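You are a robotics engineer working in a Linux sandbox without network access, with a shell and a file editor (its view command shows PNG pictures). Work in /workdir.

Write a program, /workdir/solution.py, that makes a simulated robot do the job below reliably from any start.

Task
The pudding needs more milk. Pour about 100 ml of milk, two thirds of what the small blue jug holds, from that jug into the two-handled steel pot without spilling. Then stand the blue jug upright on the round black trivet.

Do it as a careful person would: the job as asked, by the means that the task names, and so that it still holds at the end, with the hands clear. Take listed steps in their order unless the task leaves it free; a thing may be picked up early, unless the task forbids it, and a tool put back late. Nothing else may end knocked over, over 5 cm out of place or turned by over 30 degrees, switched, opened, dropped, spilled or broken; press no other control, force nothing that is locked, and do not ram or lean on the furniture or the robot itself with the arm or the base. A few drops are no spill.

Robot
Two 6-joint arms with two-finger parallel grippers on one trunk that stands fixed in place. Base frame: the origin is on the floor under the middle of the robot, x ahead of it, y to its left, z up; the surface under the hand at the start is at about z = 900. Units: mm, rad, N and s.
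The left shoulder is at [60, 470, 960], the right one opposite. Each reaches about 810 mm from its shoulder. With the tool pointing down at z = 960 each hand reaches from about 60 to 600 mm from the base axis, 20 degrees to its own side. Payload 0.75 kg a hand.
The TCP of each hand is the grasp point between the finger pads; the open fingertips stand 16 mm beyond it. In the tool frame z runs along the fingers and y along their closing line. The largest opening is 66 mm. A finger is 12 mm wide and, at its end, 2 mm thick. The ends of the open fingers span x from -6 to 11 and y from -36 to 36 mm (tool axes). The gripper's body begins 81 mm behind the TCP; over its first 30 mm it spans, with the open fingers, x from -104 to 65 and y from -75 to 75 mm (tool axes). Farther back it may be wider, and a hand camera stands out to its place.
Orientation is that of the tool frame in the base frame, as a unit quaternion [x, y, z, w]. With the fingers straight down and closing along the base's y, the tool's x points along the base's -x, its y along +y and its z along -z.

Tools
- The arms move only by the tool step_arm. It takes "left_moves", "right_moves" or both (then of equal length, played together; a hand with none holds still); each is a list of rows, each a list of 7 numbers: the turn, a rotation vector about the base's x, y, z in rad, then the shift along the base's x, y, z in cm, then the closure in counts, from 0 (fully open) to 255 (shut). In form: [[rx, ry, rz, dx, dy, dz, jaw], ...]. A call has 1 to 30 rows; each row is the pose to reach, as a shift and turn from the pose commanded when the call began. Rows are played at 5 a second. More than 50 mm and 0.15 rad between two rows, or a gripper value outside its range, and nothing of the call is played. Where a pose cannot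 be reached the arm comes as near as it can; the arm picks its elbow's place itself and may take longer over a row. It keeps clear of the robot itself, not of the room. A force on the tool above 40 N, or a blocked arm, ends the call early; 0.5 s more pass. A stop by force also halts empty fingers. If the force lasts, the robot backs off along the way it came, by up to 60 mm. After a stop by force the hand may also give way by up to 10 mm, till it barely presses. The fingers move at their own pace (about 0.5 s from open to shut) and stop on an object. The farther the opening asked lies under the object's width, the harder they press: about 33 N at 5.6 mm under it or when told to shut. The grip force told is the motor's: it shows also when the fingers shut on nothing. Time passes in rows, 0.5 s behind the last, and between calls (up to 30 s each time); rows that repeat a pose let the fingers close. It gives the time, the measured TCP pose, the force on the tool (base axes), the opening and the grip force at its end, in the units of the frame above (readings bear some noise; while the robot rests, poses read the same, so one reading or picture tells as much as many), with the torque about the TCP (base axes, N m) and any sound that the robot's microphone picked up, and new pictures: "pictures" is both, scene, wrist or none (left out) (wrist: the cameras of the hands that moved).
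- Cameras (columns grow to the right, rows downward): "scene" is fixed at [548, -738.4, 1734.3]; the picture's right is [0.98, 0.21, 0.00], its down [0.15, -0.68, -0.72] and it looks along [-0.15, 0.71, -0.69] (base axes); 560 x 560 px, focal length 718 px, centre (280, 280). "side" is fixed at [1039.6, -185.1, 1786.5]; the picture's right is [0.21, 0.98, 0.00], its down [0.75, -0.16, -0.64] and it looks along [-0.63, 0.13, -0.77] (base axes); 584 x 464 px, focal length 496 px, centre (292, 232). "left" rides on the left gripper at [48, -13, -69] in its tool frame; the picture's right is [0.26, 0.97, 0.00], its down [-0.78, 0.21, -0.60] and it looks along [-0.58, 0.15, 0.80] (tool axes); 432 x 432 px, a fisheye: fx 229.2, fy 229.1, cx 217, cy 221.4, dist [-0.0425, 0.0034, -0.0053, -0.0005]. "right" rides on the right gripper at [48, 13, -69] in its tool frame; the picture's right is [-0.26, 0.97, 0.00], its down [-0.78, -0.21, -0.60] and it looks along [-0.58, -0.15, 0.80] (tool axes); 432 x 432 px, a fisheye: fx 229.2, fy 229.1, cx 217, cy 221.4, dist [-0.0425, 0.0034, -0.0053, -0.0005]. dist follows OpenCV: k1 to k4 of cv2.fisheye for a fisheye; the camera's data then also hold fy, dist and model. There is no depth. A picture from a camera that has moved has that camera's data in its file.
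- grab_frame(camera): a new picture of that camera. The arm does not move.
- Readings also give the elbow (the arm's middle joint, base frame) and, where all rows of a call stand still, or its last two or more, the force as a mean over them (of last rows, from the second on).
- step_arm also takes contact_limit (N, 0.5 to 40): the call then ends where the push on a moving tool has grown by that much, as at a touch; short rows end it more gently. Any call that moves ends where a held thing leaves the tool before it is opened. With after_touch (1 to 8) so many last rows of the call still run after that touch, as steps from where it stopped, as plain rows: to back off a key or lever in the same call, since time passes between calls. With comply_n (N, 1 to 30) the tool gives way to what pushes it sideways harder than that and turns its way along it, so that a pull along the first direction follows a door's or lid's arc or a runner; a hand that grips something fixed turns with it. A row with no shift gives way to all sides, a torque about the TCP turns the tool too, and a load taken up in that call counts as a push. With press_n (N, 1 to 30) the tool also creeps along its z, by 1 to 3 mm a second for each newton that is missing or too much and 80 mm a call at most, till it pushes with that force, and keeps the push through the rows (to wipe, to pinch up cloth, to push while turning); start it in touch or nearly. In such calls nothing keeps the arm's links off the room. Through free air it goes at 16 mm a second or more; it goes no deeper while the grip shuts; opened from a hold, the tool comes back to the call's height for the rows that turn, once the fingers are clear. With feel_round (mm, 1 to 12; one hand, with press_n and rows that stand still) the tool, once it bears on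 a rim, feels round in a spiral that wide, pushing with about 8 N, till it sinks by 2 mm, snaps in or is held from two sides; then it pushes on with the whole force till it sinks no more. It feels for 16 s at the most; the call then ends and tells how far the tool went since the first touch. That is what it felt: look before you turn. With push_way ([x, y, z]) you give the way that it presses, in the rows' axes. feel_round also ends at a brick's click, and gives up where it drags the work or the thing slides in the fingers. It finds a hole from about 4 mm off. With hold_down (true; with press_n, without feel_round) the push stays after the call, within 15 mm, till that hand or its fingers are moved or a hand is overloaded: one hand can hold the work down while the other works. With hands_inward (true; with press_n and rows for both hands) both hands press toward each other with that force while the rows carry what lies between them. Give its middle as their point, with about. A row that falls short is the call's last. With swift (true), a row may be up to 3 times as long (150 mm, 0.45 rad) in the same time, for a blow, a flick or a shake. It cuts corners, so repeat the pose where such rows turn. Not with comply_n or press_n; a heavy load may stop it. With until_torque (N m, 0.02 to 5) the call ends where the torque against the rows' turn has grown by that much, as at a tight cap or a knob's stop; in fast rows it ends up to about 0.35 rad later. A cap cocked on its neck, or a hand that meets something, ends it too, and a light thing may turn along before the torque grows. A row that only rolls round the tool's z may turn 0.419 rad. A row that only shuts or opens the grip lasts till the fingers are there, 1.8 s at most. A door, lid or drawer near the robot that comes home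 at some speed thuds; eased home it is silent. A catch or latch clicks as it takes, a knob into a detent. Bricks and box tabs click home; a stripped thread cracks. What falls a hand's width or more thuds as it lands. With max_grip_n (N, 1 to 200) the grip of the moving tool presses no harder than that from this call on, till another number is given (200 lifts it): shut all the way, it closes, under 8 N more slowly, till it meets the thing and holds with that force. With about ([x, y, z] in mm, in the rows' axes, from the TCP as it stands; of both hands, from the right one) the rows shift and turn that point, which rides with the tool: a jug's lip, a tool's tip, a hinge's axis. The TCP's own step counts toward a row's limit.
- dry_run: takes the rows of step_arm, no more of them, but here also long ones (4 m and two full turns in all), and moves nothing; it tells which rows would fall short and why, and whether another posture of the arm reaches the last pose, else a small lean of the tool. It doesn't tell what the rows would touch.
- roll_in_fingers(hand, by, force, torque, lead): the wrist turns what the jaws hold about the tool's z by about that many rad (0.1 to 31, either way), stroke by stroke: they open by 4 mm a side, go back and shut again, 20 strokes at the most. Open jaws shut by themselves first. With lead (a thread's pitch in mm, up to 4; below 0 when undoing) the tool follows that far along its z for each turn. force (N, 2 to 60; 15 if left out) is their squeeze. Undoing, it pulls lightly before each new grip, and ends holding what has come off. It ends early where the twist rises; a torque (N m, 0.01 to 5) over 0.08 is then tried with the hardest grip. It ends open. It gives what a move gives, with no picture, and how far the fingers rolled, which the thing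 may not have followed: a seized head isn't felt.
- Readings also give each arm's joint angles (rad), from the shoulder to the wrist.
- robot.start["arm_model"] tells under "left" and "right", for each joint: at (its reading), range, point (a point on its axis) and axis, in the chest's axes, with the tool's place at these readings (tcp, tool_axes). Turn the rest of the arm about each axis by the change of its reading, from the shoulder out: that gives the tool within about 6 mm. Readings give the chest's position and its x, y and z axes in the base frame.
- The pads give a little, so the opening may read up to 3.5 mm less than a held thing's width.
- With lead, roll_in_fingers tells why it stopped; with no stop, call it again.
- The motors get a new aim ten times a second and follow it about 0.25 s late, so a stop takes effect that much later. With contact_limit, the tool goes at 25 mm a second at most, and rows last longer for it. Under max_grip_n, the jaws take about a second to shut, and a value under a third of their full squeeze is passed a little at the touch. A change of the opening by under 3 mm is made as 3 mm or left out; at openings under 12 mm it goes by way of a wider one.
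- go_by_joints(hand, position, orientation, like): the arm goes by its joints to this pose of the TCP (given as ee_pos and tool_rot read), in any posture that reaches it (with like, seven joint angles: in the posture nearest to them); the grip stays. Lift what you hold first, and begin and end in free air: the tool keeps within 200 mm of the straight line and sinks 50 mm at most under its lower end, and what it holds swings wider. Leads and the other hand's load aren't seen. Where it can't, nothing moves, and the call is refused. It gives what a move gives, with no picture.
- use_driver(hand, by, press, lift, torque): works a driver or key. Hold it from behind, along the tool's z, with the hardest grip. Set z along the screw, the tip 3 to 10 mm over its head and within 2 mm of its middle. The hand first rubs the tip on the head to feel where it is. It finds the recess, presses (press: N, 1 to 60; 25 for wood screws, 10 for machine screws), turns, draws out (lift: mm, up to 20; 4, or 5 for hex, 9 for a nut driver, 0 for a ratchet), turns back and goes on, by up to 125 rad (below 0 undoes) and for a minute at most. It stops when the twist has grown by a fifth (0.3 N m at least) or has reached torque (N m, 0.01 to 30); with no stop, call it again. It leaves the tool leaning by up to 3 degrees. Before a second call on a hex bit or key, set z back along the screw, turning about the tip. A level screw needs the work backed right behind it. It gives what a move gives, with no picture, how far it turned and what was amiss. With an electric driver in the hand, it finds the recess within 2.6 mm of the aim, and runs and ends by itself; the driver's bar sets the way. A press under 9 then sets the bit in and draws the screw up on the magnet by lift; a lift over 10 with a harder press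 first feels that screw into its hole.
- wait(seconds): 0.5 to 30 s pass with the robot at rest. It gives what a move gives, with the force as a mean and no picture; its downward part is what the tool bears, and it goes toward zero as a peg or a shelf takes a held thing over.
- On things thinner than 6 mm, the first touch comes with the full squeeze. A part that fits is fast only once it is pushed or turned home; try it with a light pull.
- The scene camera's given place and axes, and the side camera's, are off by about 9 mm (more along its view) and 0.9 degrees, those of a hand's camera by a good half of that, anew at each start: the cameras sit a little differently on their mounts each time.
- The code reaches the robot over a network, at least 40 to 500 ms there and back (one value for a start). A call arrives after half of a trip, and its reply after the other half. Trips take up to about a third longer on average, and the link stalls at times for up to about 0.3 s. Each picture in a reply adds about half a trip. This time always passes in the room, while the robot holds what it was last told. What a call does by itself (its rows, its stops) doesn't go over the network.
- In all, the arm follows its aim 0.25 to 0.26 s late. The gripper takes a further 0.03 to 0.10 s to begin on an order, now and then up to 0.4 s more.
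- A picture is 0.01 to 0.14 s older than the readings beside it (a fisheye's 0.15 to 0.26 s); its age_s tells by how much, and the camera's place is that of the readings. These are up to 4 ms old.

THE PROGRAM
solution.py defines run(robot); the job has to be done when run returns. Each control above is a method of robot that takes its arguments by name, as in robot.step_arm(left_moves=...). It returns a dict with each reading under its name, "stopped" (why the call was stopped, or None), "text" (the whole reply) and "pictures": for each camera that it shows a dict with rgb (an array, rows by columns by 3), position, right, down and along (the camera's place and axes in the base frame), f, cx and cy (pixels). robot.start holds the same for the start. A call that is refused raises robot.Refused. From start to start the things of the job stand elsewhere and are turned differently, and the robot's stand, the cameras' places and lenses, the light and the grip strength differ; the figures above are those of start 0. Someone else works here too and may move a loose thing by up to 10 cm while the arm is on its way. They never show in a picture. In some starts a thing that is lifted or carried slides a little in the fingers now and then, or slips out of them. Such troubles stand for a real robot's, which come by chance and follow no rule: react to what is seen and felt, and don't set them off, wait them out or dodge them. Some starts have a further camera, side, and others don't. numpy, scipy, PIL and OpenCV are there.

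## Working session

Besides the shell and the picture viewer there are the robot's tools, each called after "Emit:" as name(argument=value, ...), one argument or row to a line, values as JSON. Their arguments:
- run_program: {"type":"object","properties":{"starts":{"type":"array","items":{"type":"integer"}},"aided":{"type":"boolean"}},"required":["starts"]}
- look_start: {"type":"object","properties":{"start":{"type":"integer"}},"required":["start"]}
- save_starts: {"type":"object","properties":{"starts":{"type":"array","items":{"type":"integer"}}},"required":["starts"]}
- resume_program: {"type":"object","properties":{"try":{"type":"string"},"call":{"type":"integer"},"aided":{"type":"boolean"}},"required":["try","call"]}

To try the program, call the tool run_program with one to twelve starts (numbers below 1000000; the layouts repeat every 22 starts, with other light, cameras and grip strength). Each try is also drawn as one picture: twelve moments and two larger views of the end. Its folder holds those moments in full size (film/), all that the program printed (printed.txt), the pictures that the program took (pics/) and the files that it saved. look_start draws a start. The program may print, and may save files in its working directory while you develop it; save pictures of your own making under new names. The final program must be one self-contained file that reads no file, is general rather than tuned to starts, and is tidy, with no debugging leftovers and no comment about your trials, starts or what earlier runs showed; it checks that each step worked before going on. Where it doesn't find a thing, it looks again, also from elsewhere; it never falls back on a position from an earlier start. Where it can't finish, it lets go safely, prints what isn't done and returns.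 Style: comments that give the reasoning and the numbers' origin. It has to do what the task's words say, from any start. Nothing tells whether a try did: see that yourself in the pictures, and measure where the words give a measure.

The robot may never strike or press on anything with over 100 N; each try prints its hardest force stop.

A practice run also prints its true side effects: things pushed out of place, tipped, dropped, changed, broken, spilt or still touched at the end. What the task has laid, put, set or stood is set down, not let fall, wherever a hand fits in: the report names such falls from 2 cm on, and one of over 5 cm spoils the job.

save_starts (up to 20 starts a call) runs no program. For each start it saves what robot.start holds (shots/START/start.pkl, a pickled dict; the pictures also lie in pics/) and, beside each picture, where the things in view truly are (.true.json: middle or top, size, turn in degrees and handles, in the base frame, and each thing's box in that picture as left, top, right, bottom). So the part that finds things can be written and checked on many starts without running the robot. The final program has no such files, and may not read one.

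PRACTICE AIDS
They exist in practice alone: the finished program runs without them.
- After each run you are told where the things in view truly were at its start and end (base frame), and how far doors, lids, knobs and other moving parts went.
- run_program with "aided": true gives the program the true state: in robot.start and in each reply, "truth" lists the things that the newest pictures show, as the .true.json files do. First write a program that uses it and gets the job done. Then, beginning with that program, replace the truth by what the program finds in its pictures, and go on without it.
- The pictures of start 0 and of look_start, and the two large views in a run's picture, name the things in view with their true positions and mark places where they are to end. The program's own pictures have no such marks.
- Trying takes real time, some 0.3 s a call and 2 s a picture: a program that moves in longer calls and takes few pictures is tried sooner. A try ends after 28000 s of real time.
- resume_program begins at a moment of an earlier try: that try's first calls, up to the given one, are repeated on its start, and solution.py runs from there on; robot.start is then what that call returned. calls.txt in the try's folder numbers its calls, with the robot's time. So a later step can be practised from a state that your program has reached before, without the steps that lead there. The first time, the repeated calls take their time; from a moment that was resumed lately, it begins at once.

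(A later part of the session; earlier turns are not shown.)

```bash
cd /workdir/dev; ls; cat mk.sh; cat p4_job.py
```

```text
__pycache__
calls.py
dbg.py
dbg2.py
ed.py
final_v1.py
fing.pkl
fitfing.py
fitsag.py
fitshape.py
fric.py
geo.py
h_faults.py
h_noside.py
h_tip.py
kin.py
lib.py
m_scene0.png
m_scene12.png
mk.sh
mont.py
mv.py
out.png
out2.png
p1_base.py
p2_things.py
p3_plan.py
p4_job.py
p4_old.py
p4_v1.py
reach.py
rim_old.py
shape.pkl
shots.py
show.py
sol.py
summ.py
t1.py
t10.py
t11.py
t12.py
t13.py
t14.py
t15.py
t16.py
t17.py
t18.py
t19.py
t2.py
t20.py
t21.py
t22.py
t23.py
t24.py
t25.py
t26.py
t27.py
t28.py
t29.py
t3.py
t30.py
t31.py
t32.py
t33.py
t34.py
t35.py
t4.py
t5.py
t6.py
t7.py
t8.py
t9.py
vol.py
watch.pkl
wrap.py
#!/bin/bash
# mk.sh dev|final
cd /workdir/dev; cat p1_base.py p2_things.py p3_plan.py p4_job.py > sol.py
if [ "$1" = final ]; then cp sol.py ../solution.py; else cat wrap.py $2 > ../solution.py; fi
python -c "import sol" 
# ---------------------------------------------------------------------------------------------- the job
WANTED, STATED, SLACK = 100., 150., 15.  # ml: to be poured, in the jug as the task says, and "about"
# From the jug's shape: the ml under each level, and the tilt at which it runs over with so many ml in it.
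LEVELS = [10, 20, 30, 40, 50, 60, 70], [2, 28, 60, 96, 130, 160, 185]
BRIM = [20, 50, 100, 150, 190], rad([79.7, 72.7, 63.5, 54, 44])
PARK = {side: frame(np.diag([-1., 1, -1]), [300, S[1], 1160]) for side, S in SHOULDER.items()}  # beside the work
SHALLOW = 91.  # pads higher than this on the wall sit on the flared rim, where the jug creeps
ON_TRIVET = 52.  # this far off the trivet's middle, the jug's foot is still 1 cm inside its edge
LEANING = rad(4)  # twice the error of a lean that a fixed camera sees, and half the slope of a tipped trivet


class Hand(Arm):
    """An arm with its camera, and with what it has learnt about its own errors."""

    def __init__(self, robot, side):
        super().__init__(robot, side)
        self.mount, self.open_pictures = nominal_mount(side), [robot.start['pictures'][side]]
        self.askew, self.offset = np.eye(3), np.zeros(3)
        self.unlucky = []  # where it was when something went wrong; the next look is taken from elsewhere
        # While it rests to watch: the straight edges of all its pictures, and how far off it saw the jug last.
        self.lines, self.drift = [], np.eye(4)

    def look(self, calibrate=False):
        picture = self.robot.grab_frame(camera=self.side)['pictures'][self.side]
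        if self.opening > 64:
            self.open_pictures.append(picture)
        if calibrate:
            mount, share = find_mount(self.open_pictures[-6:], self.side)
            if share < 0.5:
                raise Hitch(f'cannot make out the {self.side} fingers')
            self.mount = mount
        view = View(picture, self.mount)
        # The lens is dark from 60 degrees off its axis, and the finger rail fills the picture's foot.
        y, x = (np.indices(view.free.shape) - view.c[::-1, None, None]) / view.f[0]
        view = view.without(finger_mask(view, self.opening) | (np.hypot(x, y) > 1) | (y > 0.63))
        return view.at(self.pose @ self.mount)

    def righted(self, M, R):
        """A pose that this hand's camera gives, turned about the TCP: its place is read well, its bearing is not."""
        return pivoted(M, R, self.pose[:3, 3])

    def look_level(self):
        view = self.look()
        return view.at(self.righted(view.pose, plumb(straight_edges(view))))

    def face(self, target, distance, elevation, high):
        """Brings the camera to where it shows target high rad above the picture's middle, clear of the fingers."""
        poses, merits = [], []
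        for aside, up in itertools.product(rad([0, 15, -15, 30, -30, 50, -50]), (UP, -UP)):
            along = -np.cos(elevation) * level(self.toward(target) + aside) - np.sin(elevation) * UP
            right = unit(np.cross(along, up))
            camera = frame(np.array([right, np.cross(along, right), along]).T @ rx(-high), target - distance * along)
            poses.append(camera @ inv(self.mount))
            headroom = apply(poses[-1], OPEN_HULL)[:, 2].min() - ALOFT
            failures = sum(gap(poses[-1], M) < 50 for M in self.unlucky)
            merits.append(min(ease(poses[-1], self.side), PLENTY + headroom, PLENTY) - 15 * abs(aside) - 20 * failures)
        self.jaw, self.lines, self.drift = OPEN, [], np.eye(4)
        self.swing(poses[np.argmax(merits)])

    def park(self):
        if gap(self.pose, PARK[self.side]) > 40:
            self.swing(PARK[self.side])

    def learn(self, read, R):
        """Notes that a jug which is read so is truly turned as R. Play and sag turn with the arm's plane."""
        Z = rz(self.toward(read[:3, 3]))
        self.askew = Z.T @ read[:3, :3] @ R.T @ Z

    def as_read(self, J):
        Z = rz(self.toward(J[:3, 3]))
        return shifted(pivoted(J, Z @ self.askew @ Z.T, apply(J, MOUTH)), self.offset)

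    def as_true(self, J):
        Z = rz(self.toward(J[:3, 3]))
        return shifted(pivoted(J, Z @ self.askew.T @ Z.T, apply(J, MOUTH)), -self.offset)


class Job:
    def __init__(self, robot):
        self.robot, self.hands = robot, {side: Hand(robot, side) for side in SHOULDER}
        self.aims = {camera: None for camera in ('scene', 'side') if camera in robot.start['pictures']}
        self.jug = self.pot = self.ears = self.trivet = None
        self.bare, self.scouted = np.zeros((0, 3)), False  # free places on the counter; whether a hand has looked
        self.counter_ends = []  # the y of the counter's left end, as often as a fixed camera has shown it
        self.hand = self.hold = None  # the hand that is at the jug, and its hold once it has shut
        self.way_back = None  # while the jug is over the pot: how it leaves
        self.full, self.left = None, STATED  # ml in the jug at first, and now
        self.gauged = False  # whether a hand has looked into the jug since it was found or last poured from
        self.misread = 0.  # by how much the tilt was overrated in an earlier pour
        self.axis, self.tips = UP, []  # the standing jug's axis, and the headings toward which the trivet has tipped
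        self.troubled = False  # whether a hitch has yet to be recovered from

    # ---- seeing

    def fixed_view(self, camera):
        return View(self.robot.grab_frame(camera=camera)['pictures'][camera], self.aims[camera])

    def views(self):
        """The fixed cameras; these again with the free hands out of their way; then those hands' own cameras."""
        yield from map(self.fixed_view, self.aims)
        free = [hand for hand in self.hands.values() if hand is not self.hand]
        for hand in free:
            hand.park()
        yield from map(self.fixed_view, self.aims)
        for hand in free:
            for x, y in (450, 250), (500, 100), (400, 0):
                hand.face(np.array([x, -SENSE[hand.side] * y, COUNTER]), 400, rad(55), rad(22))
                yield hand.look_level()
            hand.park()

    def search(self, find, name):
        for view in self.views():
            found = find(view)
            if found is not None:
                return found
        raise Stuck(f'no camera shows {name}')

    def off_trivet(self, J):
        return np.inf if self.trivet is None else norm((J[:3, 3] - self.trivet) * FLAT)

    def upright(self, hand, J):
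        """The true pose of a standing jug that a hand reads as J."""
        J = hand.righted(J, turn(np.cross(J[:3, 2], self.axis)))
        return shifted(J, ((TRIVET_Z if self.off_trivet(J) < TRIVET_R else COUNTER) - J[2, 3]) * UP)

    @staticmethod
    def standing_jug(view):
        J, share = find_jug(view, COUNTER)
        return J if share > 0.6 and tilt(J) < 0.25 else None

    def sight(self, hand, view, guess=None):
        """Finds the standing jug in a hand's view, first near the guess. Notes its true pose, gives the one read."""
        J, share = (None, 0) if guess is None else refind_jug(view, [guess], 30)
        if share < 0.7:
            J = self.standing_jug(view)
            J, share = (J, 0) if J is None else fit_jug(view, J)
        if share < 0.6 or tilt(J) > 0.25:
            self.jug = None
            raise Hitch('the jug is not standing where it was')
        self.jug = self.upright(hand, J)
        return J

    def gauge(self, expected):
        """A look into the standing jug, just steep enough to see its far wall down to the milk: the ml, or None."""
        hand = self.hands[nearest(self.jug[:3, 3])]
        self.make_way(hand)
        depth = MOUTH[2] - np.interp(expected, *LEVELS[::-1])
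        hand.face(apply(self.jug, MOUTH), 190, np.arctan((depth + 18) / 58), rad(18))
        view = hand.look()
        height = milk_level(view, self.sight(hand, view))
        return None if height is None else np.interp(height, *LEVELS)

    def check_milk(self):
        """Sees how much is in the jug. A glint may pass for the milk's edge, so a surprise has to show twice."""
        seen = self.gauge(self.left)
        if seen is None or abs(seen - self.left) > 12:
            first, seen = seen, self.gauge(self.left - 25)
            if seen is None or first is not None and abs(seen - first) > 10:
                seen = self.left
        if self.full is None:  # a level that belies the task's "two thirds" by over a sixth is the likelier error
            self.full = self.left = seen if abs(seen - STATED) < 25 else STATED
        elif self.left < self.full:
            self.misread += (np.interp(self.left, *BRIM) - np.interp(seen, *BRIM)) / 2  # half: it may not recur
            self.left = seen
        self.gauged = True

    def survey(self):
        """Brings the places of pot and trivet up to date. Tells whether the trivet was seen.

        A fixed camera is aimed a degree or two wrong, some cm at its distance. The hands know better where
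        the jug is, so the camera's aim is first set right by the jug.
        """
        pot = trivet = None
        for camera in self.aims:
            view = self.fixed_view(camera)
            J, share = refind_jug(view, [self.jug], 70)
            if share > 0.6:
                seen, known = (unit(apply(M, MIDDLE) - view.eye) for M in (J, self.jug))
                self.aims[camera] = pivoted(view.pose, turn(np.cross(seen, known)), view.eye)
            if self.aims[camera] is not None:
                view = view.at(self.aims[camera])
                bare = find_bare(view, self.jug) if self.hold is None else ()
                if len(bare):
                    self.counter_ends.append(bare[:, 1].max() + MARGIN)
                    if view.eye[0] > self.jug[0, 3]:  # else it sees the counter's front, and may take that for its top
                        self.bare = np.r_[self.bare, bare]
                view = view.without(JUG.mask(view.within(self.jug), inside=True))
                pot = find_pot(view) if pot is None else pot
                trivet = find_trivet(view) if trivet is None else trivet
            if self.hold is not None and pot is not None and trivet is not None:
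                break
        self.pot, self.trivet = self.pot if pot is None else pot, self.trivet if trivet is None else trivet
        return trivet is not None

    def scout(self):
        """A hand looks at the pot's handles and at the counter before it, which the fixed cameras may not see."""
        hand = self.hands[nearest(self.pot)]
        self.make_way(hand)
        hand.face(self.pot * FLAT + [-150, 30 * SENSE[hand.side], COUNTER], 390, rad(52), rad(24))
        view = hand.look_level()
        self.pot = find_pot(view, self.pot)
        if self.pot is None:
            raise Hitch('the pot is not where it was')
        self.ears, self.bare = find_ears(view, self.pot), np.r_[self.bare, find_bare(view, self.jug)]
        self.scouted = True

    def look_round(self):
        """Finds whatever is not known, at first or after a surprise."""
        if self.jug is None:
            self.jug, self.gauged = self.search(self.standing_jug, 'the jug standing'), False
        if self.hold is None and not self.gauged:
            self.check_milk()
        self.survey()
        if self.pot is None:
            self.pot = self.search(find_pot, 'the pot')
        if self.trivet is None:
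            self.trivet = self.search(find_trivet, 'the trivet')
        if self.hold is None and not self.scouted:
            self.scout()

    # ---- handling

    def other(self, hand):
        return next(other for other in self.hands.values() if other is not hand)

    def make_way(self, hand):
        self.other(hand).park()

    def held(self):
        """The pose of the held jug as its arm reads it."""
        return self.hand.pose @ inv(self.hold.grasp)

    def pick(self, hold):
        """Comes down over the jug's wall in steps, each aimed by a new picture, then shuts and lifts."""
        hand, planned = self.hands[hold.side], self.jug
        self.make_way(hand)
        hand.jaw = OPEN
        hand.swing(backed(planned @ hold.grasp, BACK))
        J = self.sight(hand, hand.look(calibrate=True), planned)
        if gap(self.jug, planned) > 30 or norm(rotvec(self.jug, planned)) > 0.3:
            return  # it has been moved, so another hold may be better
        self.hand, hand.jaw = hand, AJAR
        for back in (45, 20, 0):  # the tips are 12 mm over the rim, 12 mm under it, and home
            true = self.upright(hand, J)  # noted before the last step, in which a finger might nudge it
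            hand.learn(J, true[:3, :3])
            hand.offset = apply(J, MOUTH) - apply(true, MOUTH)
            hand.trace([backed(J @ hold.grasp, back)], step=6)
            hand.settle(1.5)
            aimed, (J, share) = J, fit_jug(hand.look(), J, twist=KNOWN)
            if share < 0.45 or gap(J @ hold.grasp, aimed @ hold.grasp) > 12:
                raise Hitch('the jug shifted under the fingers')
        hand.grip(SHUT)
        if not 2 < hand.opening < 12:
            raise Hitch('the fingers did not shut on the wall')
        self.hold, self.axis = hold._replace(grasp=inv(J) @ hand.pose, cost=0), UP
        self.check_hold()
        self.carry([raised(state_of(true), LIFT)], step=5)
        hand.settle(3.)
        self.check_hold()

    def check_hold(self):
        """Sees how the jug lies in the fingers by now."""
        hand, J = self.hand, self.held()
        view = hand.look()
        fit, share = fit_jug(view, J, twist=KNOWN)
        if share < 0.7:  # it may have swung between the pads, or sunk
            swung = [J @ pivoted(np.eye(4), ry(angle), MOUTH) for angle in (0, -0.25, 0.25)]
            guesses = [shifted(M, -depth * UP) for M in swung for depth in (0, 15)]
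            fit, share = max((fit, share), refind_jug(view, guesses, 20, KNOWN), key=lambda f: f[1])
        grasp = inv(fit) @ hand.pose
        if share > 0.45 and abs(norm(grasp[:2, 3]) - 28) < 8 and grasp[2, 3] < 114:  # the wall is between the tips
            self.hold = self.hold._replace(grasp=grasp)
        elif hand.opening < 2:
            self.hold = None
            raise Hitch('the jug has slipped out of the fingers')
        self.jug = hand.as_true(self.held())

    @property
    def slid(self):
        return self.hold is not None and self.hold.grasp[2, 3] > SHALLOW

    def carry(self, states, **pace):
        self.hand.trace([self.hand.as_read(J) @ self.hold.grasp for J in posed(np.array(states))], **pace)
        self.jug = self.hand.as_true(self.held())

    def set_down(self, state):
        self.carry([raised(state, 14)], step=6)
        self.hand.settle(2.)
        self.hand.touch_down(50)
        self.let_go()

    def let_go(self):
        """Opens, draws the fingers off the wall without brushing it, and sees that the jug stands."""
        hand, grasp, J = self.hand, self.hold.grasp, self.held()
        self.hold = None
        hand.grip(AJAR)
        J, share = fit_jug(hand.look(), J, twist=KNOWN)
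        if share > 0.5:
            hand.trace([backed(frame(hand.pose[:3, :3], (J @ grasp)[:3, 3]), 12)], step=5)
        self.withdraw()
        self.sight(hand, hand.look(), J)

    def withdraw(self):
        """Draws the empty hand back along its fingers, which sweeps nothing, till the tips are 3 cm over a jug."""
        hand = self.hand
        base = TRIVET_Z if self.off_trivet(hand.pose) < TRIVET_R else COUNTER
        hand.trace([backed(hand.pose, max(base + MOUTH[2] + 50 - hand.pose[2, 3], 1))], step=8)
        self.hand = None

    def planner(self):
        return Planner(self.pot, self.ears, self.trivet, self.bare)

    def bring(self, goal):
        """Takes one step toward the goal: picks the jug up, or carries it. Gives the leg once it is at the goal."""
        held = self.hold is not None
        if self.slid and self.put_down_here():
            return None
        leg, final = self.planner().plan([self.hold] if held else HOLDS, state_of(self.jug), goal, held)
        if leg.merit < 2 * HOPELESS:
            if held:
                self.put_down_here()
            self.scouted = False
            raise Hitch('the arms cannot reach far enough')
        if not held:
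            self.pick(leg.hold)
            return None
        way = np.cumsum(norm(np.diff(leg.path[:, :3], axis=0), axis=1))
        looks = np.linspace(0, way[-1], int(way[-1] / 90) + 2)[1:-1]  # at least every 9 cm
        planned = np.array([self.pot, self.trivet])
        for part in np.split(leg.path, np.unique(np.searchsorted(way, looks)) + 1):
            self.carry(part, step=7, twist=0.05)
            self.check_hold()
            if self.slid and self.put_down_here():
                return None
            self.survey()
            if norm([self.pot, self.trivet] - planned, axis=1).max() > 30:
                return None  # one of them has been moved
        if not final:
            self.set_down(leg.keys[-1])
        return leg if final else None

    def put_down_here(self):
        """Stands the jug on what is under it, just inside or outside the trivet's edge. Not if the pot is too near."""
        off, state = self.off_trivet(self.jug), state_of(self.jug)
        base, safe = (TRIVET_Z, min(off, TRIVET_R - 25)) if off < TRIVET_R else (COUNTER, max(off, TRIVET_R + 42))
        place = self.jug[:3, 3] + (safe - off) * level(heading(self.jug[:3, 3] - self.trivet))
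        state = np.r_[place[:2], base + MOUTH[2], state[3], 0]
        if self.planner().distance(self.hold, posed(state)) < CLEAR / 2:
            return False
        self.set_down(state)
        return True

    # ---- pouring

    def watch(self, watcher):
        """The jug's true tilt, as the idle hand sees it from the side. The holding arm learns from it."""
        hand, view = self.hand, watcher.look()
        J = refind_jug(view, [self.jug, watcher.drift @ self.jug], 45)[0]
        hidden = finger_mask(view.within(J @ self.hold.grasp), hand.opening)
        J, share = fit_jug(view.without(hidden), J)
        if share < 0.55:
            raise Hitch('the idle hand cannot make out the jug')
        pot = self.pot + apply(J, LIP) - apply(self.jug, LIP) + rings([RIM_OUT + 10] * 2, [5, COUNTER - RIM_Z])
        for X in apply(J @ self.hold.grasp, OPEN_HULL), apply(J, JUG.hull), pot:  # their edges are not square
            cv2.fillConvexPoly(hidden, cv2.convexHull(view.project(X.reshape(-1, 3)).astype(np.int32)), 1)
        watcher.lines.append(straight_edges(view.without(hidden)))
        R = plumb(np.concatenate(watcher.lines))
        hand.learn(self.held(), R @ J[:3, :3])
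        self.jug = hand.as_true(self.held())
        watcher.drift = J @ inv(self.jug)
        view = view.without(JUG.mask(view.within(J), inside=True))
        pot = find_pot(view.at(watcher.righted(view.pose, R)), self.pot)
        if pot is not None and norm(pot - self.pot) > 50:  # from so low, its distance is judged only to 3 cm
            self.pot = pot
            raise Hitch('the pot is not where it was')
        return state_of(self.jug)[4]

    def pour(self):
        """Tilts the jug, 4 degrees a second, to where only the rest stays in it. Repeating this does no harm."""
        if self.slid:
            self.hold = self.hold._replace(pours=False)  # so the plan will have it stood down and gripped anew
        goal = Pouring(self.pot, np.interp(self.left, *BRIM), np.interp(self.full - WANTED, *BRIM) + self.misread)
        leg = self.bring(goal)
        if leg is None or self.slid:
            return
        hand, watcher, keys = self.hand, self.other(self.hand), leg.keys
        self.way_back = keys[:3], hand.askew
        self.carry(between(keys[:2], 4), step=9, twist=0.04)
        self.survey()
        if norm(self.pot - goal.pot) > 30:
            raise Hitch('the pot is not where it was')
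        watcher.face(self.pot + 70 * UP + 15 * level(hand.toward(self.pot)), 290, rad(30), rad(22))
        angle, self.gauged = self.watch(watcher), False
        for state in [*keys[2:-1], *(keys[-1] - rad(short) * np.eye(5)[4] for short in (2.5, 0, 0, 0))]:
            if angle < state[4] - rad(0.5):
                self.carry([state], step=6, twist=0.015)
                angle = self.watch(watcher)
        self.robot.wait(seconds=5)
        self.left = np.interp(self.misread - max(angle, self.watch(watcher)), -BRIM[1], BRIM[0])
        self.leave_pot()

    def leave_pot(self):
        """Tips the jug back over the pot, lets the last drop fall there, and takes it out from over the rim."""
        (entry, ready, brim), askew = self.way_back
        angle = state_of(self.hand.as_true(self.held()))[4]
        if angle > brim[4]:
            self.carry([brim], step=6, twist=0.04)
            self.robot.wait(seconds=1.5)
        self.make_way(self.hand)
        self.hand.askew = askew
        self.carry([ready, entry] if angle > ready[4] else [entry], step=9, twist=0.05)
        self.way_back = None
        self.check_hold()

    def on_trivet(self):
        """The goal of standing the jug on the trivet: upright and in its middle, as far as reach and balance allow.

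        For reach the jug may go 3 cm toward the shoulder, and lean that way: each degree brings the wrist 4.5 mm
        nearer. It would topple from 30 degrees; from 12 it sinks upright against the opened fingers.
        Where the trivet overhangs the counter's end, one of its four feet, up to 35 degrees from straight left, may
        be in the air, and a load on that half tips it. 16 mm to the right, the jug is 13 mm off that half, more than
        the error in placing. That is worth a change of grip, and nearly any effort once the trivet has tipped.
        """
        overhangs = self.trivet[1] + TRIVET_FEET > np.median(self.counter_ends or [-np.inf])
        weak, weight = (self.tips[-1], 100) if self.tips else (np.pi / 2, 35 * overhangs)
        home = unit((SHOULDER[nearest(self.trivet)] - self.trivet) * FLAT)
        places = [a * home - b * level(weak) for a in (0, 10, 20, 30) for b in ((0, 16) if weight else (0,))]
        states = standing(self.trivet + places, rad([0, 3, 6, 9, 12]))
        # The foot's middle, and that of jug and handle, from the trivet's.
        ends = (apply(posed(states), [[0, 0, 0], [-18, 0, 0]]) - self.trivet) * FLAT
        off, outward = norm(ends, axis=-1).max(1), (ends[:, 0] @ level(weak + rad([-35, 35])).T).max(1)
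        costs = 0.5 * off + 3 * np.degrees(states[:, 4]) + weight * np.clip(1 + outward / 13, 0, 1)
        return Standing(states[off < 40], (costs - costs.min())[off < 40])

    def stand(self):
        trivet, leg = self.trivet, self.bring(self.on_trivet())
        if leg is None:
            return
        if not self.survey():
            view = self.hand.look_level()
            self.trivet = find_trivet(view.without(JUG.mask(view.within(self.jug), inside=True)), trivet)
        if self.trivet is not None and norm(self.trivet - trivet) < 20:
            self.set_down(leg.keys[-1] + np.r_[self.trivet - trivet, 0, 0])

    def check_upright(self):
        """With the hands out of the way, sees whether the trivet has tipped. The least lean that is seen counts."""
        for hand in self.hands.values():
            hand.park()
        fits = [refind_jug(self.fixed_view(camera), [self.jug], 40) for camera in self.aims]
        J = min((J for J, share in fits if share > 0.6), key=tilt, default=self.jug)
        if tilt(J) > LEANING:
            self.axis = J[:3, 2]
            self.tips.append(heading(self.axis))
            raise (Hitch if len(self.tips) < 3 else Stuck)('the jug leans on the trivet')

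    # ---- the whole

    @property
    def poured(self):
        return 0. if self.full is None else self.full - self.left

    @property
    def placed(self):
        stands = self.hold is None and self.jug is not None and self.axis[2] > np.cos(LEANING)
        return stands and self.off_trivet(self.jug) < ON_TRIVET

    def work(self):
        """Looks, and does the next thing that is due. Tells whether all is done."""
        self.look_round()
        if self.poured < WANTED - SLACK:
            self.pour()
        elif not self.placed:
            self.stand()
        else:
            self.check_upright()
            return True
        return False

    def leave_off(self):
        """Stands the jug down if it is still held, else parks the hands. Tells whether they are parked."""
        if self.hold is None:
            for hand in self.hands.values():
                hand.park()
            return True
        if not self.put_down_here():
            stops = self.planner().stops
            if not len(stops):
                raise Stuck('there is no place to stand the jug')
            leg = self.bring(Standing(stops))
            if leg is not None:
                self.set_down(leg.keys[-1])
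        return False

    def recover(self):
        """Gets back to a state that can be planned from."""
        for hand in self.hands.values():
            hand.unlucky.append(hand.pose)
        if self.hold is not None and self.way_back is not None:
            self.leave_pot()
        elif self.hold is not None:
            self.check_hold()
        elif self.hand is not None:
            self.way_back = self.jug = None
            if 1 < self.hand.opening < 20:
                self.hand.grip(AJAR)
            self.withdraw()
        self.troubled = False

    def persist(self, step, hitches):
        """Repeats a step till it is done, through so many hitches at the most."""
        for _ in range(50):
            try:
                if self.troubled:
                    self.recover()
                if step():
                    return
            except Hitch as hitch:
                print(f'Hitch: {hitch}.')
                self.troubled, hitches = True, hitches - 1
                if hitches < 0:
                    break
        raise Stuck('trying again does not help')


def run(robot):
    job = Job(robot)
    for step, hitches in (job.work, 10), (job.leave_off, 5):
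        try:
            job.persist(step, hitches)
        except Stuck as reason:
            print(f'Giving up: {reason}.')
    amount_right = abs(job.poured - WANTED) <= SLACK
    print(f"{'Done' if amount_right else 'Not done'}: about {job.poured:.0f} of {WANTED:.0f} ml are poured.")
    print('Done: the jug stands' if job.placed else 'Not done: the jug does not stand', 'upright on the trivet.')
```

```bash
cd /workdir/dev; cat p1_base.py
```

```text
"""Pours 100 ml of milk from the blue jug into the steel pot and stands the jug on the trivet.

The jaws (66 mm) hardly span the jug, and it swivels when held by neck or handle, so a hand pinches its
wall, one finger inside and well above the milk. The amount follows from the jug's tilt. The arms misread
that by several degrees, so the idle hand's camera measures it against the kitchen's straight edges.
Where no one grip reaches both the jug and its goal, the jug is stood on the counter in between and
gripped anew.

Lengths are in mm, angles in rad, poses are 4 x 4 matrices. The jug's frame has its origin in the middle
of the foot, z up and x toward the spout.
"""
import copy
import itertools
from collections import namedtuple

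import cv2
import numpy as np
from scipy.interpolate import CubicSpline
from scipy.ndimage import map_coordinates
from scipy.spatial.transform import Rotation

inv, norm, rad = np.linalg.inv, np.linalg.norm, np.radians
UP = np.array([0., 0., 1.])
FLAT = np.array([1., 1., 0.])
COUNTER = 900.
AREA = (180, 800), (-350, 480)  # x and y of the part of the counter that the arms can work on


class Hitch(Exception):
    """A step did not work as planned; looking again and planning anew may mend it."""


class Stuck(Exception):
    """The job cannot be finished."""


# ------------------------------------------------------------------------------------------------ poses
def spin(a, i, j):
    a = np.asarray(a, float)
    R = np.zeros(a.shape + (3, 3)) + np.eye(3)
    R[..., i, i] = R[..., j, j] = np.cos(a)
    R[..., j, i], R[..., i, j] = np.sin(a), -np.sin(a)
    return R


def rx(a):
    return spin(a, 1, 2)


def ry(a):
    return spin(a, 2, 0)


def rz(a):
    return spin(a, 0, 1)


def turn(v):
    return cv2.Rodrigues(np.asarray(v, float))[0]


def frame(R=np.eye(3), p=(0, 0, 0)):
    M = np.zeros(np.broadcast_shapes(R.shape[:-2], np.shape(p)[:-1]) + (4, 4))
    M[..., :3, :3], M[..., :3, 3], M[..., 3, 3] = R, p, 1
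    return M


def shifted(M, d):
    return frame(M[..., :3, :3], M[..., :3, 3] + d)


def backed(M, d):
    """The tool's pose drawn back along the fingers."""
    return M @ frame(p=[0, 0, -d])


def apply(M, X):
    """Points given in the frame M, in the frame that M is given in; of many frames, all the points of each."""
    origin = M[:3, 3] if M.ndim == 2 else M[..., None, :3, 3]
    return np.asarray(X, float) @ np.swapaxes(M[..., :3, :3], -1, -2) + origin


def pivoted(M, R, point):
    return frame(R, point - R @ point) @ M


def rotvec(A, B):
    return Rotation.from_matrix(B[:3, :3] @ A[:3, :3].T).as_rotvec()


def gap(A, B):
    return norm(A[:3, 3] - B[:3, 3])


def blend(A, B, t):
    return frame(turn(t * rotvec(A, B)) @ A[:3, :3], (1 - t) * A[:3, 3] + t * B[:3, 3])


def tilt(J):
    return np.arccos(np.clip(J[2, 2], -1, 1))


def heading(v):
    return np.arctan2(v[..., 1], v[..., 0])


def level(a):
    return np.stack([np.cos(a), np.sin(a), 0 * a], -1)


def wrap(a):
    return (a + np.pi) % (2 * np.pi) - np.pi


def unit(v):
    return v / norm(v, axis=-1, keepdims=True)


def box(x, y, z):
    return np.array(list(itertools.product(x, y, z)), float)


# ------------------------------------------------------------------------------------------------- arms
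# Links and joint ranges as robot.start["arm_model"] gives them. The upper arm has a 60 mm crank.
UPPER, CRANK, FORE, HAND = np.hypot(300, 60), np.arctan2(60, 300), 300., 200.
SHOULDER = {'left': np.array([60., 470., 960.]), 'right': np.array([60., -470., 960.])}
SENSE = {'left': -1, 'right': 1}
LOW = np.array([-2.96, -1.81, 0.04, -2.96, -1.83, -2.96])
HIGH = np.array([2.96, 1.22, 3.10, 2.96, 2.19, 2.96])
STICK = np.array([3, 15, 6, 4.5, 5.5, 4]) * 1e-3  # measured: how far friction leaves each joint behind its aim
# The wrist can get 606 mm from the shoulder, but from here on the elbow's friction reads as 30 N and more,
# close to the 40 N that stop the arm.
REACH = 565.
OPEN, AJAR, SHUT = 0, 150, 255  # jaw counts; ajar is 27 mm, 12 mm to either side of the jug's wall
# Corners of the hand in the tool frame, as the pictures show it: finger rail, camera, motor block and wrist.
HAND_HULL = np.r_[box((-30, 35), (-75, 0, 75), (-100, -70)), box((40, 65), (-25, 25), (-88, -62)),
                  box((-104, -40), (-25, 25), (-140, -95)), box((-35, 35), (-35, 35), (-230, -130))]
OPEN_HULL = np.r_[HAND_HULL, box((-6, 11), (-36, 36), (16,))]
ALOFT = 1050.  # an empty hand travels 3 cm above the tallest thing near it, the jug on the trivet


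def nearest(place):
    return min(SHOULDER, key=lambda side: norm(SHOULDER[side] - place))


def forward(q, side):
    s = SENSE[side]
    Z = rz(s * q[0])
    F = Z @ ry(q[1] + q[2])
    R = F @ rz(s * q[3]) @ ry(q[4]) @ rz(s * q[5])
    return frame(R, SHOULDER[side] + UPPER * (Z @ ry(q[1] + CRANK))[:, 2] + FORE * F[:, 2] + HAND * R[:, 2])


def wrist(M, side):
    return M[..., :3, 3] - HAND * M[..., :3, 2] - SHOULDER[side]


def inverse(M, side):
    """Joint angles for one or many tool poses, with the elbow up and the wrist bent as at the start."""
    s, w = SENSE[side], wrist(M, side)
    d, line = np.minimum(norm(w, axis=-1), UPPER + FORE - 1), np.arccos(unit(w)[..., 2])
    upper = line - np.arccos(np.clip((UPPER ** 2 + d * d - FORE ** 2) / (2 * UPPER * d), -1, 1))
    fore = line + np.arccos(np.clip((FORE ** 2 + d * d - UPPER ** 2) / (2 * FORE * d), -1, 1))
    Q = ry(-fore) @ rz(-heading(w)) @ M[..., :3, :3]
    return np.stack([s * heading(w), upper - CRANK, fore - upper + CRANK, s * heading(Q[..., 2]),
                     np.arccos(np.clip(Q[..., 2, 2], -1, 1)), s * np.arctan2(Q[..., 2, 1], -Q[..., 2, 0])], -1)


def ease(M, side):
    """The room that the arm has to spare at these tool poses, in mm; 0.1 rad count as 15 mm, a lack threefold.

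    A wrist that is straight within 0.33 rad spins its two roll joints wildly, and a wrist folded with the
    camera block toward the forearm would bring the two together.
    """
    q = inverse(M, side)
    fold = 2.1 + 0.4 * np.minimum(np.cos(q[..., 5]), 0) - q[..., 4]
    joints = np.minimum(np.minimum(q - LOW, HIGH - q).min(-1) - 0.12, np.minimum(q[..., 4] - 0.33, fold))
    room = np.minimum(REACH - norm(wrist(M, side), axis=-1), 150 * joints)
    return np.where(room < 0, 3, 1) * room


class Arm:
    """Moves one arm so that its readings, not just its orders, arrive where they should."""

    def __init__(self, robot, side):
        self.robot, self.side, self.reply, self.jaw = robot, side, robot.start, OPEN
        self.order = self.pose  # the pose that the robot was last told; rows count from it
        self.aim = self.joints
        self.way = np.zeros(6)  # the sense in which each joint moved last

    @property
    def joints(self):
        return np.delete(self.reply[self.side + '_joint angles'], 2)  # the third of the seven readings is fixed

    @property
    def pose(self):
        return forward(self.joints, self.side)

    @property
    def opening(self):
        return self.reply[self.side + '_gripper_width']

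    def toward(self, place):
        """The heading from a place to this arm's shoulder."""
        return heading(SHOULDER[self.side] - place)

    def send(self, orders):
        rows = [[*rotvec(self.order, M), *(M[:3, 3] - self.order[:3, 3]) / 10, self.jaw] for M in orders]
        try:
            self.reply = self.robot.step_arm(**{self.side + '_moves': np.array(rows).tolist()}, pictures='none')
        except self.robot.Refused as refusal:
            raise Hitch(f'a move was refused: {refusal}') from refusal
        if self.reply['stopped'] or 'out of reach' in self.reply['text']:
            self.order, self.way = self.pose, np.zeros(6)
            raise Hitch(self.reply['stopped'] or f'the {self.side} arm fell short of its way')
        self.order = orders[-1]

    def sag(self):
        """By how much the joints hang behind their orders, friction aside."""
        if abs(inverse(self.order, self.side) - self.joints).max() > 0.15:
            self.order = self.pose
        return inverse(self.order, self.side) - self.joints - STICK * self.way

    def lead(self, path, sag):
        """The orders that take the joints through path: ahead of it by the sag and by the friction."""
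        q, orders = self.aim, []
        for goal in path:
            moving = abs(goal - q) > 1e-3
            self.way, q = np.where(moving, np.sign(goal - q), self.way), np.where(moving, goal, q)
            orders.append(forward(goal + sag + STICK * self.way, self.side))
        self.aim = path[-1]
        return orders

    def follow(self, path, rows=14):
        """Runs through joint angles, one set a row. The sag changes on the way, so it is read anew in between."""
        for part in np.array_split(path, -(-len(path) // rows)):
            self.aim = self.joints
            orders = self.lead(part, self.sag())
            self.send(orders + orders[-1:])

    def trace(self, poses, step=12., twist=0.06):
        """Goes straight from pose to pose, by at most step and twist a row."""
        poses = [self.pose, *poses]
        along = np.cumsum([0] + [max(gap(A, B) / step, norm(rotvec(A, B)) / twist, 1e-3)
                                 for A, B in zip(poses, poses[1:])])
        at = np.interp(np.linspace(0, along[-1], int(along[-1]) + 2)[1:], along, np.arange(len(poses)))
        index = np.minimum(at.astype(int), len(poses) - 2)
        path = inverse(np.array([blend(poses[i], poses[i + 1], t - i) for i, t in zip(index, at)]), self.side)
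        if abs(np.diff([self.joints, *path], axis=0)).max() > 1.:
            raise Hitch(f'the {self.side} wrist would have to flip')
        self.follow(path)

    def swing(self, M):
        """Takes the empty hand to a pose joint by joint, which needs no care for the wrist, arching if it would dip."""
        q0, q1, t = self.joints, inverse(M, self.side), np.linspace(0, 1, 21)[:, None]
        for arch in np.arange(0, 0.7, 0.05):
            path = q0 + t * (q1 - q0) - arch * np.sin(np.pi * t) * np.eye(6)[1]
            poses = np.array([forward(q, self.side) for q in path])
            lowest = apply(poses, OPEN_HULL)[..., 2].min(1)
            if lowest.min() > min(lowest[0], lowest[-1], ALOFT) - 3:
                break
        rows = 20 * max(max(gap(A, B) / 24, norm(rotvec(A, B)) / 0.085) for A, B in zip(poses, poses[1:]))
        self.follow(CubicSpline(t[:, 0], path)(np.linspace(0, 1, int(rows) + 2)[1:]), rows=25)

    def settle(self, within):
        for _ in range(3):
            if gap(self.pose, forward(self.aim, self.side)) > within:
                self.follow(self.aim[None])

    def grip(self, jaw):
        self.jaw = jaw
        self.send([self.order] * 6)  # the fingers need 0.5 s and may begin 0.5 s late

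    def touch_down(self, most):
        """Lowers the hand in 4 mm steps till it stops following, then takes the push off again.

        Friction drowns a light touch in the force reading. But the arm gives about 1 mm for each newton,
        so three steps of which it makes less than one mean that the load stands, under some 10 N.
        """
        start, sag, self.aim = self.pose, self.sag(), self.joints
        heights = [start[2, 3]]
        for depth in np.arange(4, most, 4):
            self.send(self.lead([inverse(shifted(start, -depth * UP), self.side)], sag) * 2)
            heights.append(self.pose[2, 3])
            if len(heights) > 4 and heights[-4] - heights[-1] < 4:
                self.send([forward(self.joints + sag, self.side)] * 2)
                return
        raise Hitch('found nothing to stand the jug on')


# ---------------------------------------------------------------------------------------------- cameras
class View:
    """A picture with its camera. free is 1 where the picture shows the room rather than the robot."""

    def __init__(self, picture, pose=None):
        self.rgb = np.asarray(picture['rgb'])
        u, _, vt = np.linalg.svd(np.array([picture['right'], picture['down'], picture['along']], float).T)
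        self.pose = frame(u @ vt, picture['position']) if pose is None else pose
        self.f = np.array([picture['f'], picture.get('fy', picture['f'])], float)
        self.c = np.array([picture['cx'], picture['cy']], float)
        self.k = np.r_[picture['dist'][::-1], 1.] if picture.get('model') == 'fisheye' else None
        self.soft = cv2.GaussianBlur(self.rgb.astype(np.float32), (0, 0), 0.7)
        self.grey = np.log(self.soft.mean(2) + 10)  # as a logarithm, contrasts do not depend on the light
        self.blue = self.soft[..., 2] - self.soft[..., 0]
        self.free = np.ones(self.blue.shape, np.uint8)

    def at(self, pose):
        other = copy.copy(self)
        other.pose = pose
        return other

    def within(self, M):
        """The same view, given in the frame M."""
        return self.at(inv(M) @ self.pose)

    def without(self, mask):
        other = copy.copy(self)
        other.free = self.free & (mask == 0)
        return other

    @property
    def eye(self):
        return self.pose[:3, 3]

    def scale(self, X):
        """Pixels per mm at a place."""
        return self.f[0] / norm(X - self.eye)

    def project(self, X):
        Q = (np.asarray(X, float) - self.eye) @ self.pose[:3, :3]
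        if self.k is None:
            return Q[..., :2] / np.maximum(Q[..., 2:], 1.) * self.f + self.c
        r = np.hypot(Q[..., :1], Q[..., 1:2]) + 1e-9
        t = np.arctan2(r, Q[..., 2:])
        return t * np.polyval(self.k, np.minimum(t, 1.3) ** 2) * Q[..., :2] / r * self.f + self.c

    def ray(self, uv):
        m = (np.asarray(uv, float) - self.c) / self.f
        t = r = norm(m, axis=-1, keepdims=True) + 1e-9
        for _ in range(8):
            t = np.arctan(r) if self.k is None else r / np.polyval(self.k, np.minimum(t, 1.3) ** 2)
        return np.concatenate([np.sin(t) * m / r, np.cos(t)], -1) @ self.pose[:3, :3].T

    def on_plane(self, uv, z):
        d = self.ray(uv)
        return self.eye + d * (z - self.eye[2]) / np.minimum(d[..., 2:], -1e-6)

    def shows(self, uv):
        return map_coordinates(self.free, [uv[..., 1], uv[..., 0]], order=0) > 0


def sample(image, uv):
    return map_coordinates(image, [uv[..., 1], uv[..., 0]], order=1, mode='nearest')


def summit(values):
    """Where each row has its greatest value, to a fraction of an index, and that value."""
    i, k = np.arange(len(values)), np.argmax(values[:, 1:-1], 1) + 1
    a, b, c = values[i, k - 1], values[i, k], values[i, k + 1]
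    return k + np.clip(0.5 * (a - c) / np.minimum(a - 2 * b + c, -1e-6), -1, 1), b


def steepest(image, uv, normal, reach):
    """Where along each normal the image falls fastest: the offset in pixels, and the fall over 2 pixels."""
    s = np.arange(-reach - 1.5, reach + 1.51, 0.5)
    profile = sample(image, uv[:, None] + s[None, :, None] * normal[:, None])
    k, fall = summit(profile[:, :-4] - profile[:, 4:])
    return s[2] + 0.5 * k, fall


def improve(x, offsets, misses, weights, spread):
    """One Gauss-Newton step that moves offsets(x) by misses; spread says how far x may stray from 0."""
    here = offsets(x)
    D = np.stack([(offsets(x + 1e-4 * e) - here) / 1e-4 for e in np.eye(len(x))], 1)
    prior = 1 / np.array(spread, float) ** 2
    return x + np.linalg.solve(D.T @ (weights[:, None] * D) + np.diag(prior), D.T @ (weights * misses) - prior * x)


def straight_edges(view):
    """For each straight edge in the picture, the normal of its plane through the camera, and its length in pixels."""
    root = cv2.resize(np.sqrt(view.rgb.astype(np.float32).mean(2)), None, fx=2, fy=2, interpolation=cv2.INTER_CUBIC)
    detector = cv2.createLineSegmentDetector(cv2.LSD_REFINE_STD, 0.6, 0.8, 1.)
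    ends = detector.detect(np.uint8(root.clip(0) * 255 / root.max()))[0]
    ends = np.zeros((0, 2, 2)) if ends is None else ends.reshape(-1, 2, 2) / 2 - 0.25
    inner, length = view.without(cv2.dilate(1 - view.free, np.ones((7, 7)))), norm(ends[:, 0] - ends[:, 1], axis=1)
    keep = (length > 8) & inner.shows(ends).all(1) & inner.shows(ends.mean(1))
    rays = view.ray(ends[keep])
    return np.c_[unit(np.cross(rays[:, 0], rays[:, 1])), length[keep]]


def plumb(lines):
    """The turn that sets a view right: counter, tiles, hob and cartons are upright and square with the robot.

    The plane of an edge that runs along an axis holds that axis. Other edges lose weight as the tolerance
    shrinks from the arms' 5 degrees to what the edge's length allows.
    """
    R, length = np.eye(3), lines[:, 3:]
    for wide in (0.08, 0.06, 0.04, 0.03, 0.02, 0.01, 0.005, 0, 0, 0):
        miss, spread = lines[:, :3] @ R.T, np.sqrt(wide ** 2 + 0.006 ** 2 + length ** -3)
        weight = (length if wide > 0.015 else 1) / (spread + miss ** 2 / 4 / spread) ** 2
        weight = (weight * (abs(miss) < abs(miss).min(1, keepdims=True) + 0.01)).reshape(-1, 1)
        D = np.cross(miss[:, None], np.eye(3)).reshape(-1, 3)
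        R = turn(-np.linalg.solve(D.T @ (weight * D) + 100 * np.eye(3), D.T @ (weight * miss.reshape(-1, 1)))) @ R
    return R


def nominal_mount(side):
    """A hand's camera in the tool frame, as the task gives it."""
    s = -SENSE[side]
    u, _, vt = np.linalg.svd(np.array([[0.2562 * s, 0.9666, 0], [-0.7755, 0.2058 * s, -0.597],
                                       [-0.5772, 0.1527 * s, 0.8022]]).T)
    return frame(u @ vt, [47.8, -12.6 * s, -69.8])


# A finger in the tool frame, y counted outward from its pad, as measured in the hands' pictures:
# three straight edges of its outline, and its girth as z, least x, greatest x and thickness.
FINGER_EDGES = np.array([[[7.76, 3.68, 12.43], [16.17, 21.76, -29.45]],
                         [[-26.0, 6.47, -47.95], [-5.09, 0.7, 9.54]],
                         [[-3.27, 0.1, 14.06], [3.44, 0, 16.37]]])
FINGER_GIRTH = np.array([[-62, -30, 24, 36], [-44, -26, 24, 36], [-30, -21, 19, 24], [17, -7, 9, 5]], float)


def finger_outline(view):
    """Points on the outline of the open fingers and their outward normals in the picture."""
    X, N = [], []
    for s in (1, -1):
        for (a, b), n in zip(FINGER_EDGES, (14, 22, 5)):
            P = (np.linspace(a, b, n) + [0, 33, 0]) * [1, s, 1]
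            t = unit(np.gradient(view.project(P), axis=0))
            X.append(P)
            N.append(s * np.stack([t[:, 1], -t[:, 0]], 1))
    return np.concatenate(X), np.concatenate(N)


def find_mount(pictures, side):
    """The camera's true place on the hand, from the dark, open fingers, and the share of their outline found.

    Only the background differs between the pictures, so the brightest of them at each pixel shows the
    fingers best.
    """
    bright = np.max([cv2.GaussianBlur(np.asarray(p['rgb'], np.float32).mean(2), (0, 0), 0.6) for p in pictures], 0)
    root = cv2.GaussianBlur(np.sqrt(bright + 4), (0, 0), 0.6)
    home = nominal_mount(side)
    view = View(pictures[0], home)

    def mounted(x):
        return view.at(frame(turn(x[:3]) @ home[:3, :3], home[:3, 3] + x[3:]))

    X, N = finger_outline(view)
    shifts = box(*[np.arange(-18, 18.1, 1.5)] * 3)  # over three times the mount's stated error
    uv = view.project(X - shifts[:, None])
    outside, inside = sample(root, uv + 4 * N), sample(root, uv - 4 * N)
    score = (np.clip(outside - inside, -1, 3) - np.clip(inside - 9, 0, 2)).mean(1) - 0.001 * (shifts ** 2).sum(1)
    x = np.r_[0, 0, 0, shifts[score.argmax()]]
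    for reach in (6, 5, 4, 3, 2, 2, 2):
        X, N = finger_outline(mounted(x))
        miss, rise = steepest(-bright, mounted(x).project(X), N, reach)
        x = improve(x, lambda x: (mounted(x).project(X) * N).sum(1), miss,
                    4 * (rise > 15) / (1 + (4 * miss / reach) ** 2) ** 2, [0.006] * 3 + [5] * 3)
    return mounted(x).pose, ((abs(miss) < 0.7) & (rise > 15)).reshape(2, -1).mean(1).min()


def finger_mask(view, opening):
    """The pixels that the fingers cover, for a view given in their tool frame."""
    mask = np.zeros(view.blue.shape, np.uint8)
    z = np.linspace(-62, 17, 20)
    x0, x1, y = (np.interp(z, FINGER_GIRTH[:, 0], FINGER_GIRTH[:, k]) for k in (1, 2, 3))
    t = np.linspace(0, 1, 4)[:, None]
    P = np.concatenate([np.stack(np.broadcast_arrays(x, t * (y + 1) - 1 + opening / 2, z), -1) for x in (x0, x1)])
    for s in (1, -1):
        uv = view.project(P * [1, s, 1]).astype(np.int32)
        for k in range(len(z) - 1):
            cv2.fillConvexPoly(mask, cv2.convexHull(uv[:, k:k + 2].reshape(-1, 2)), 1)
    return mask
```

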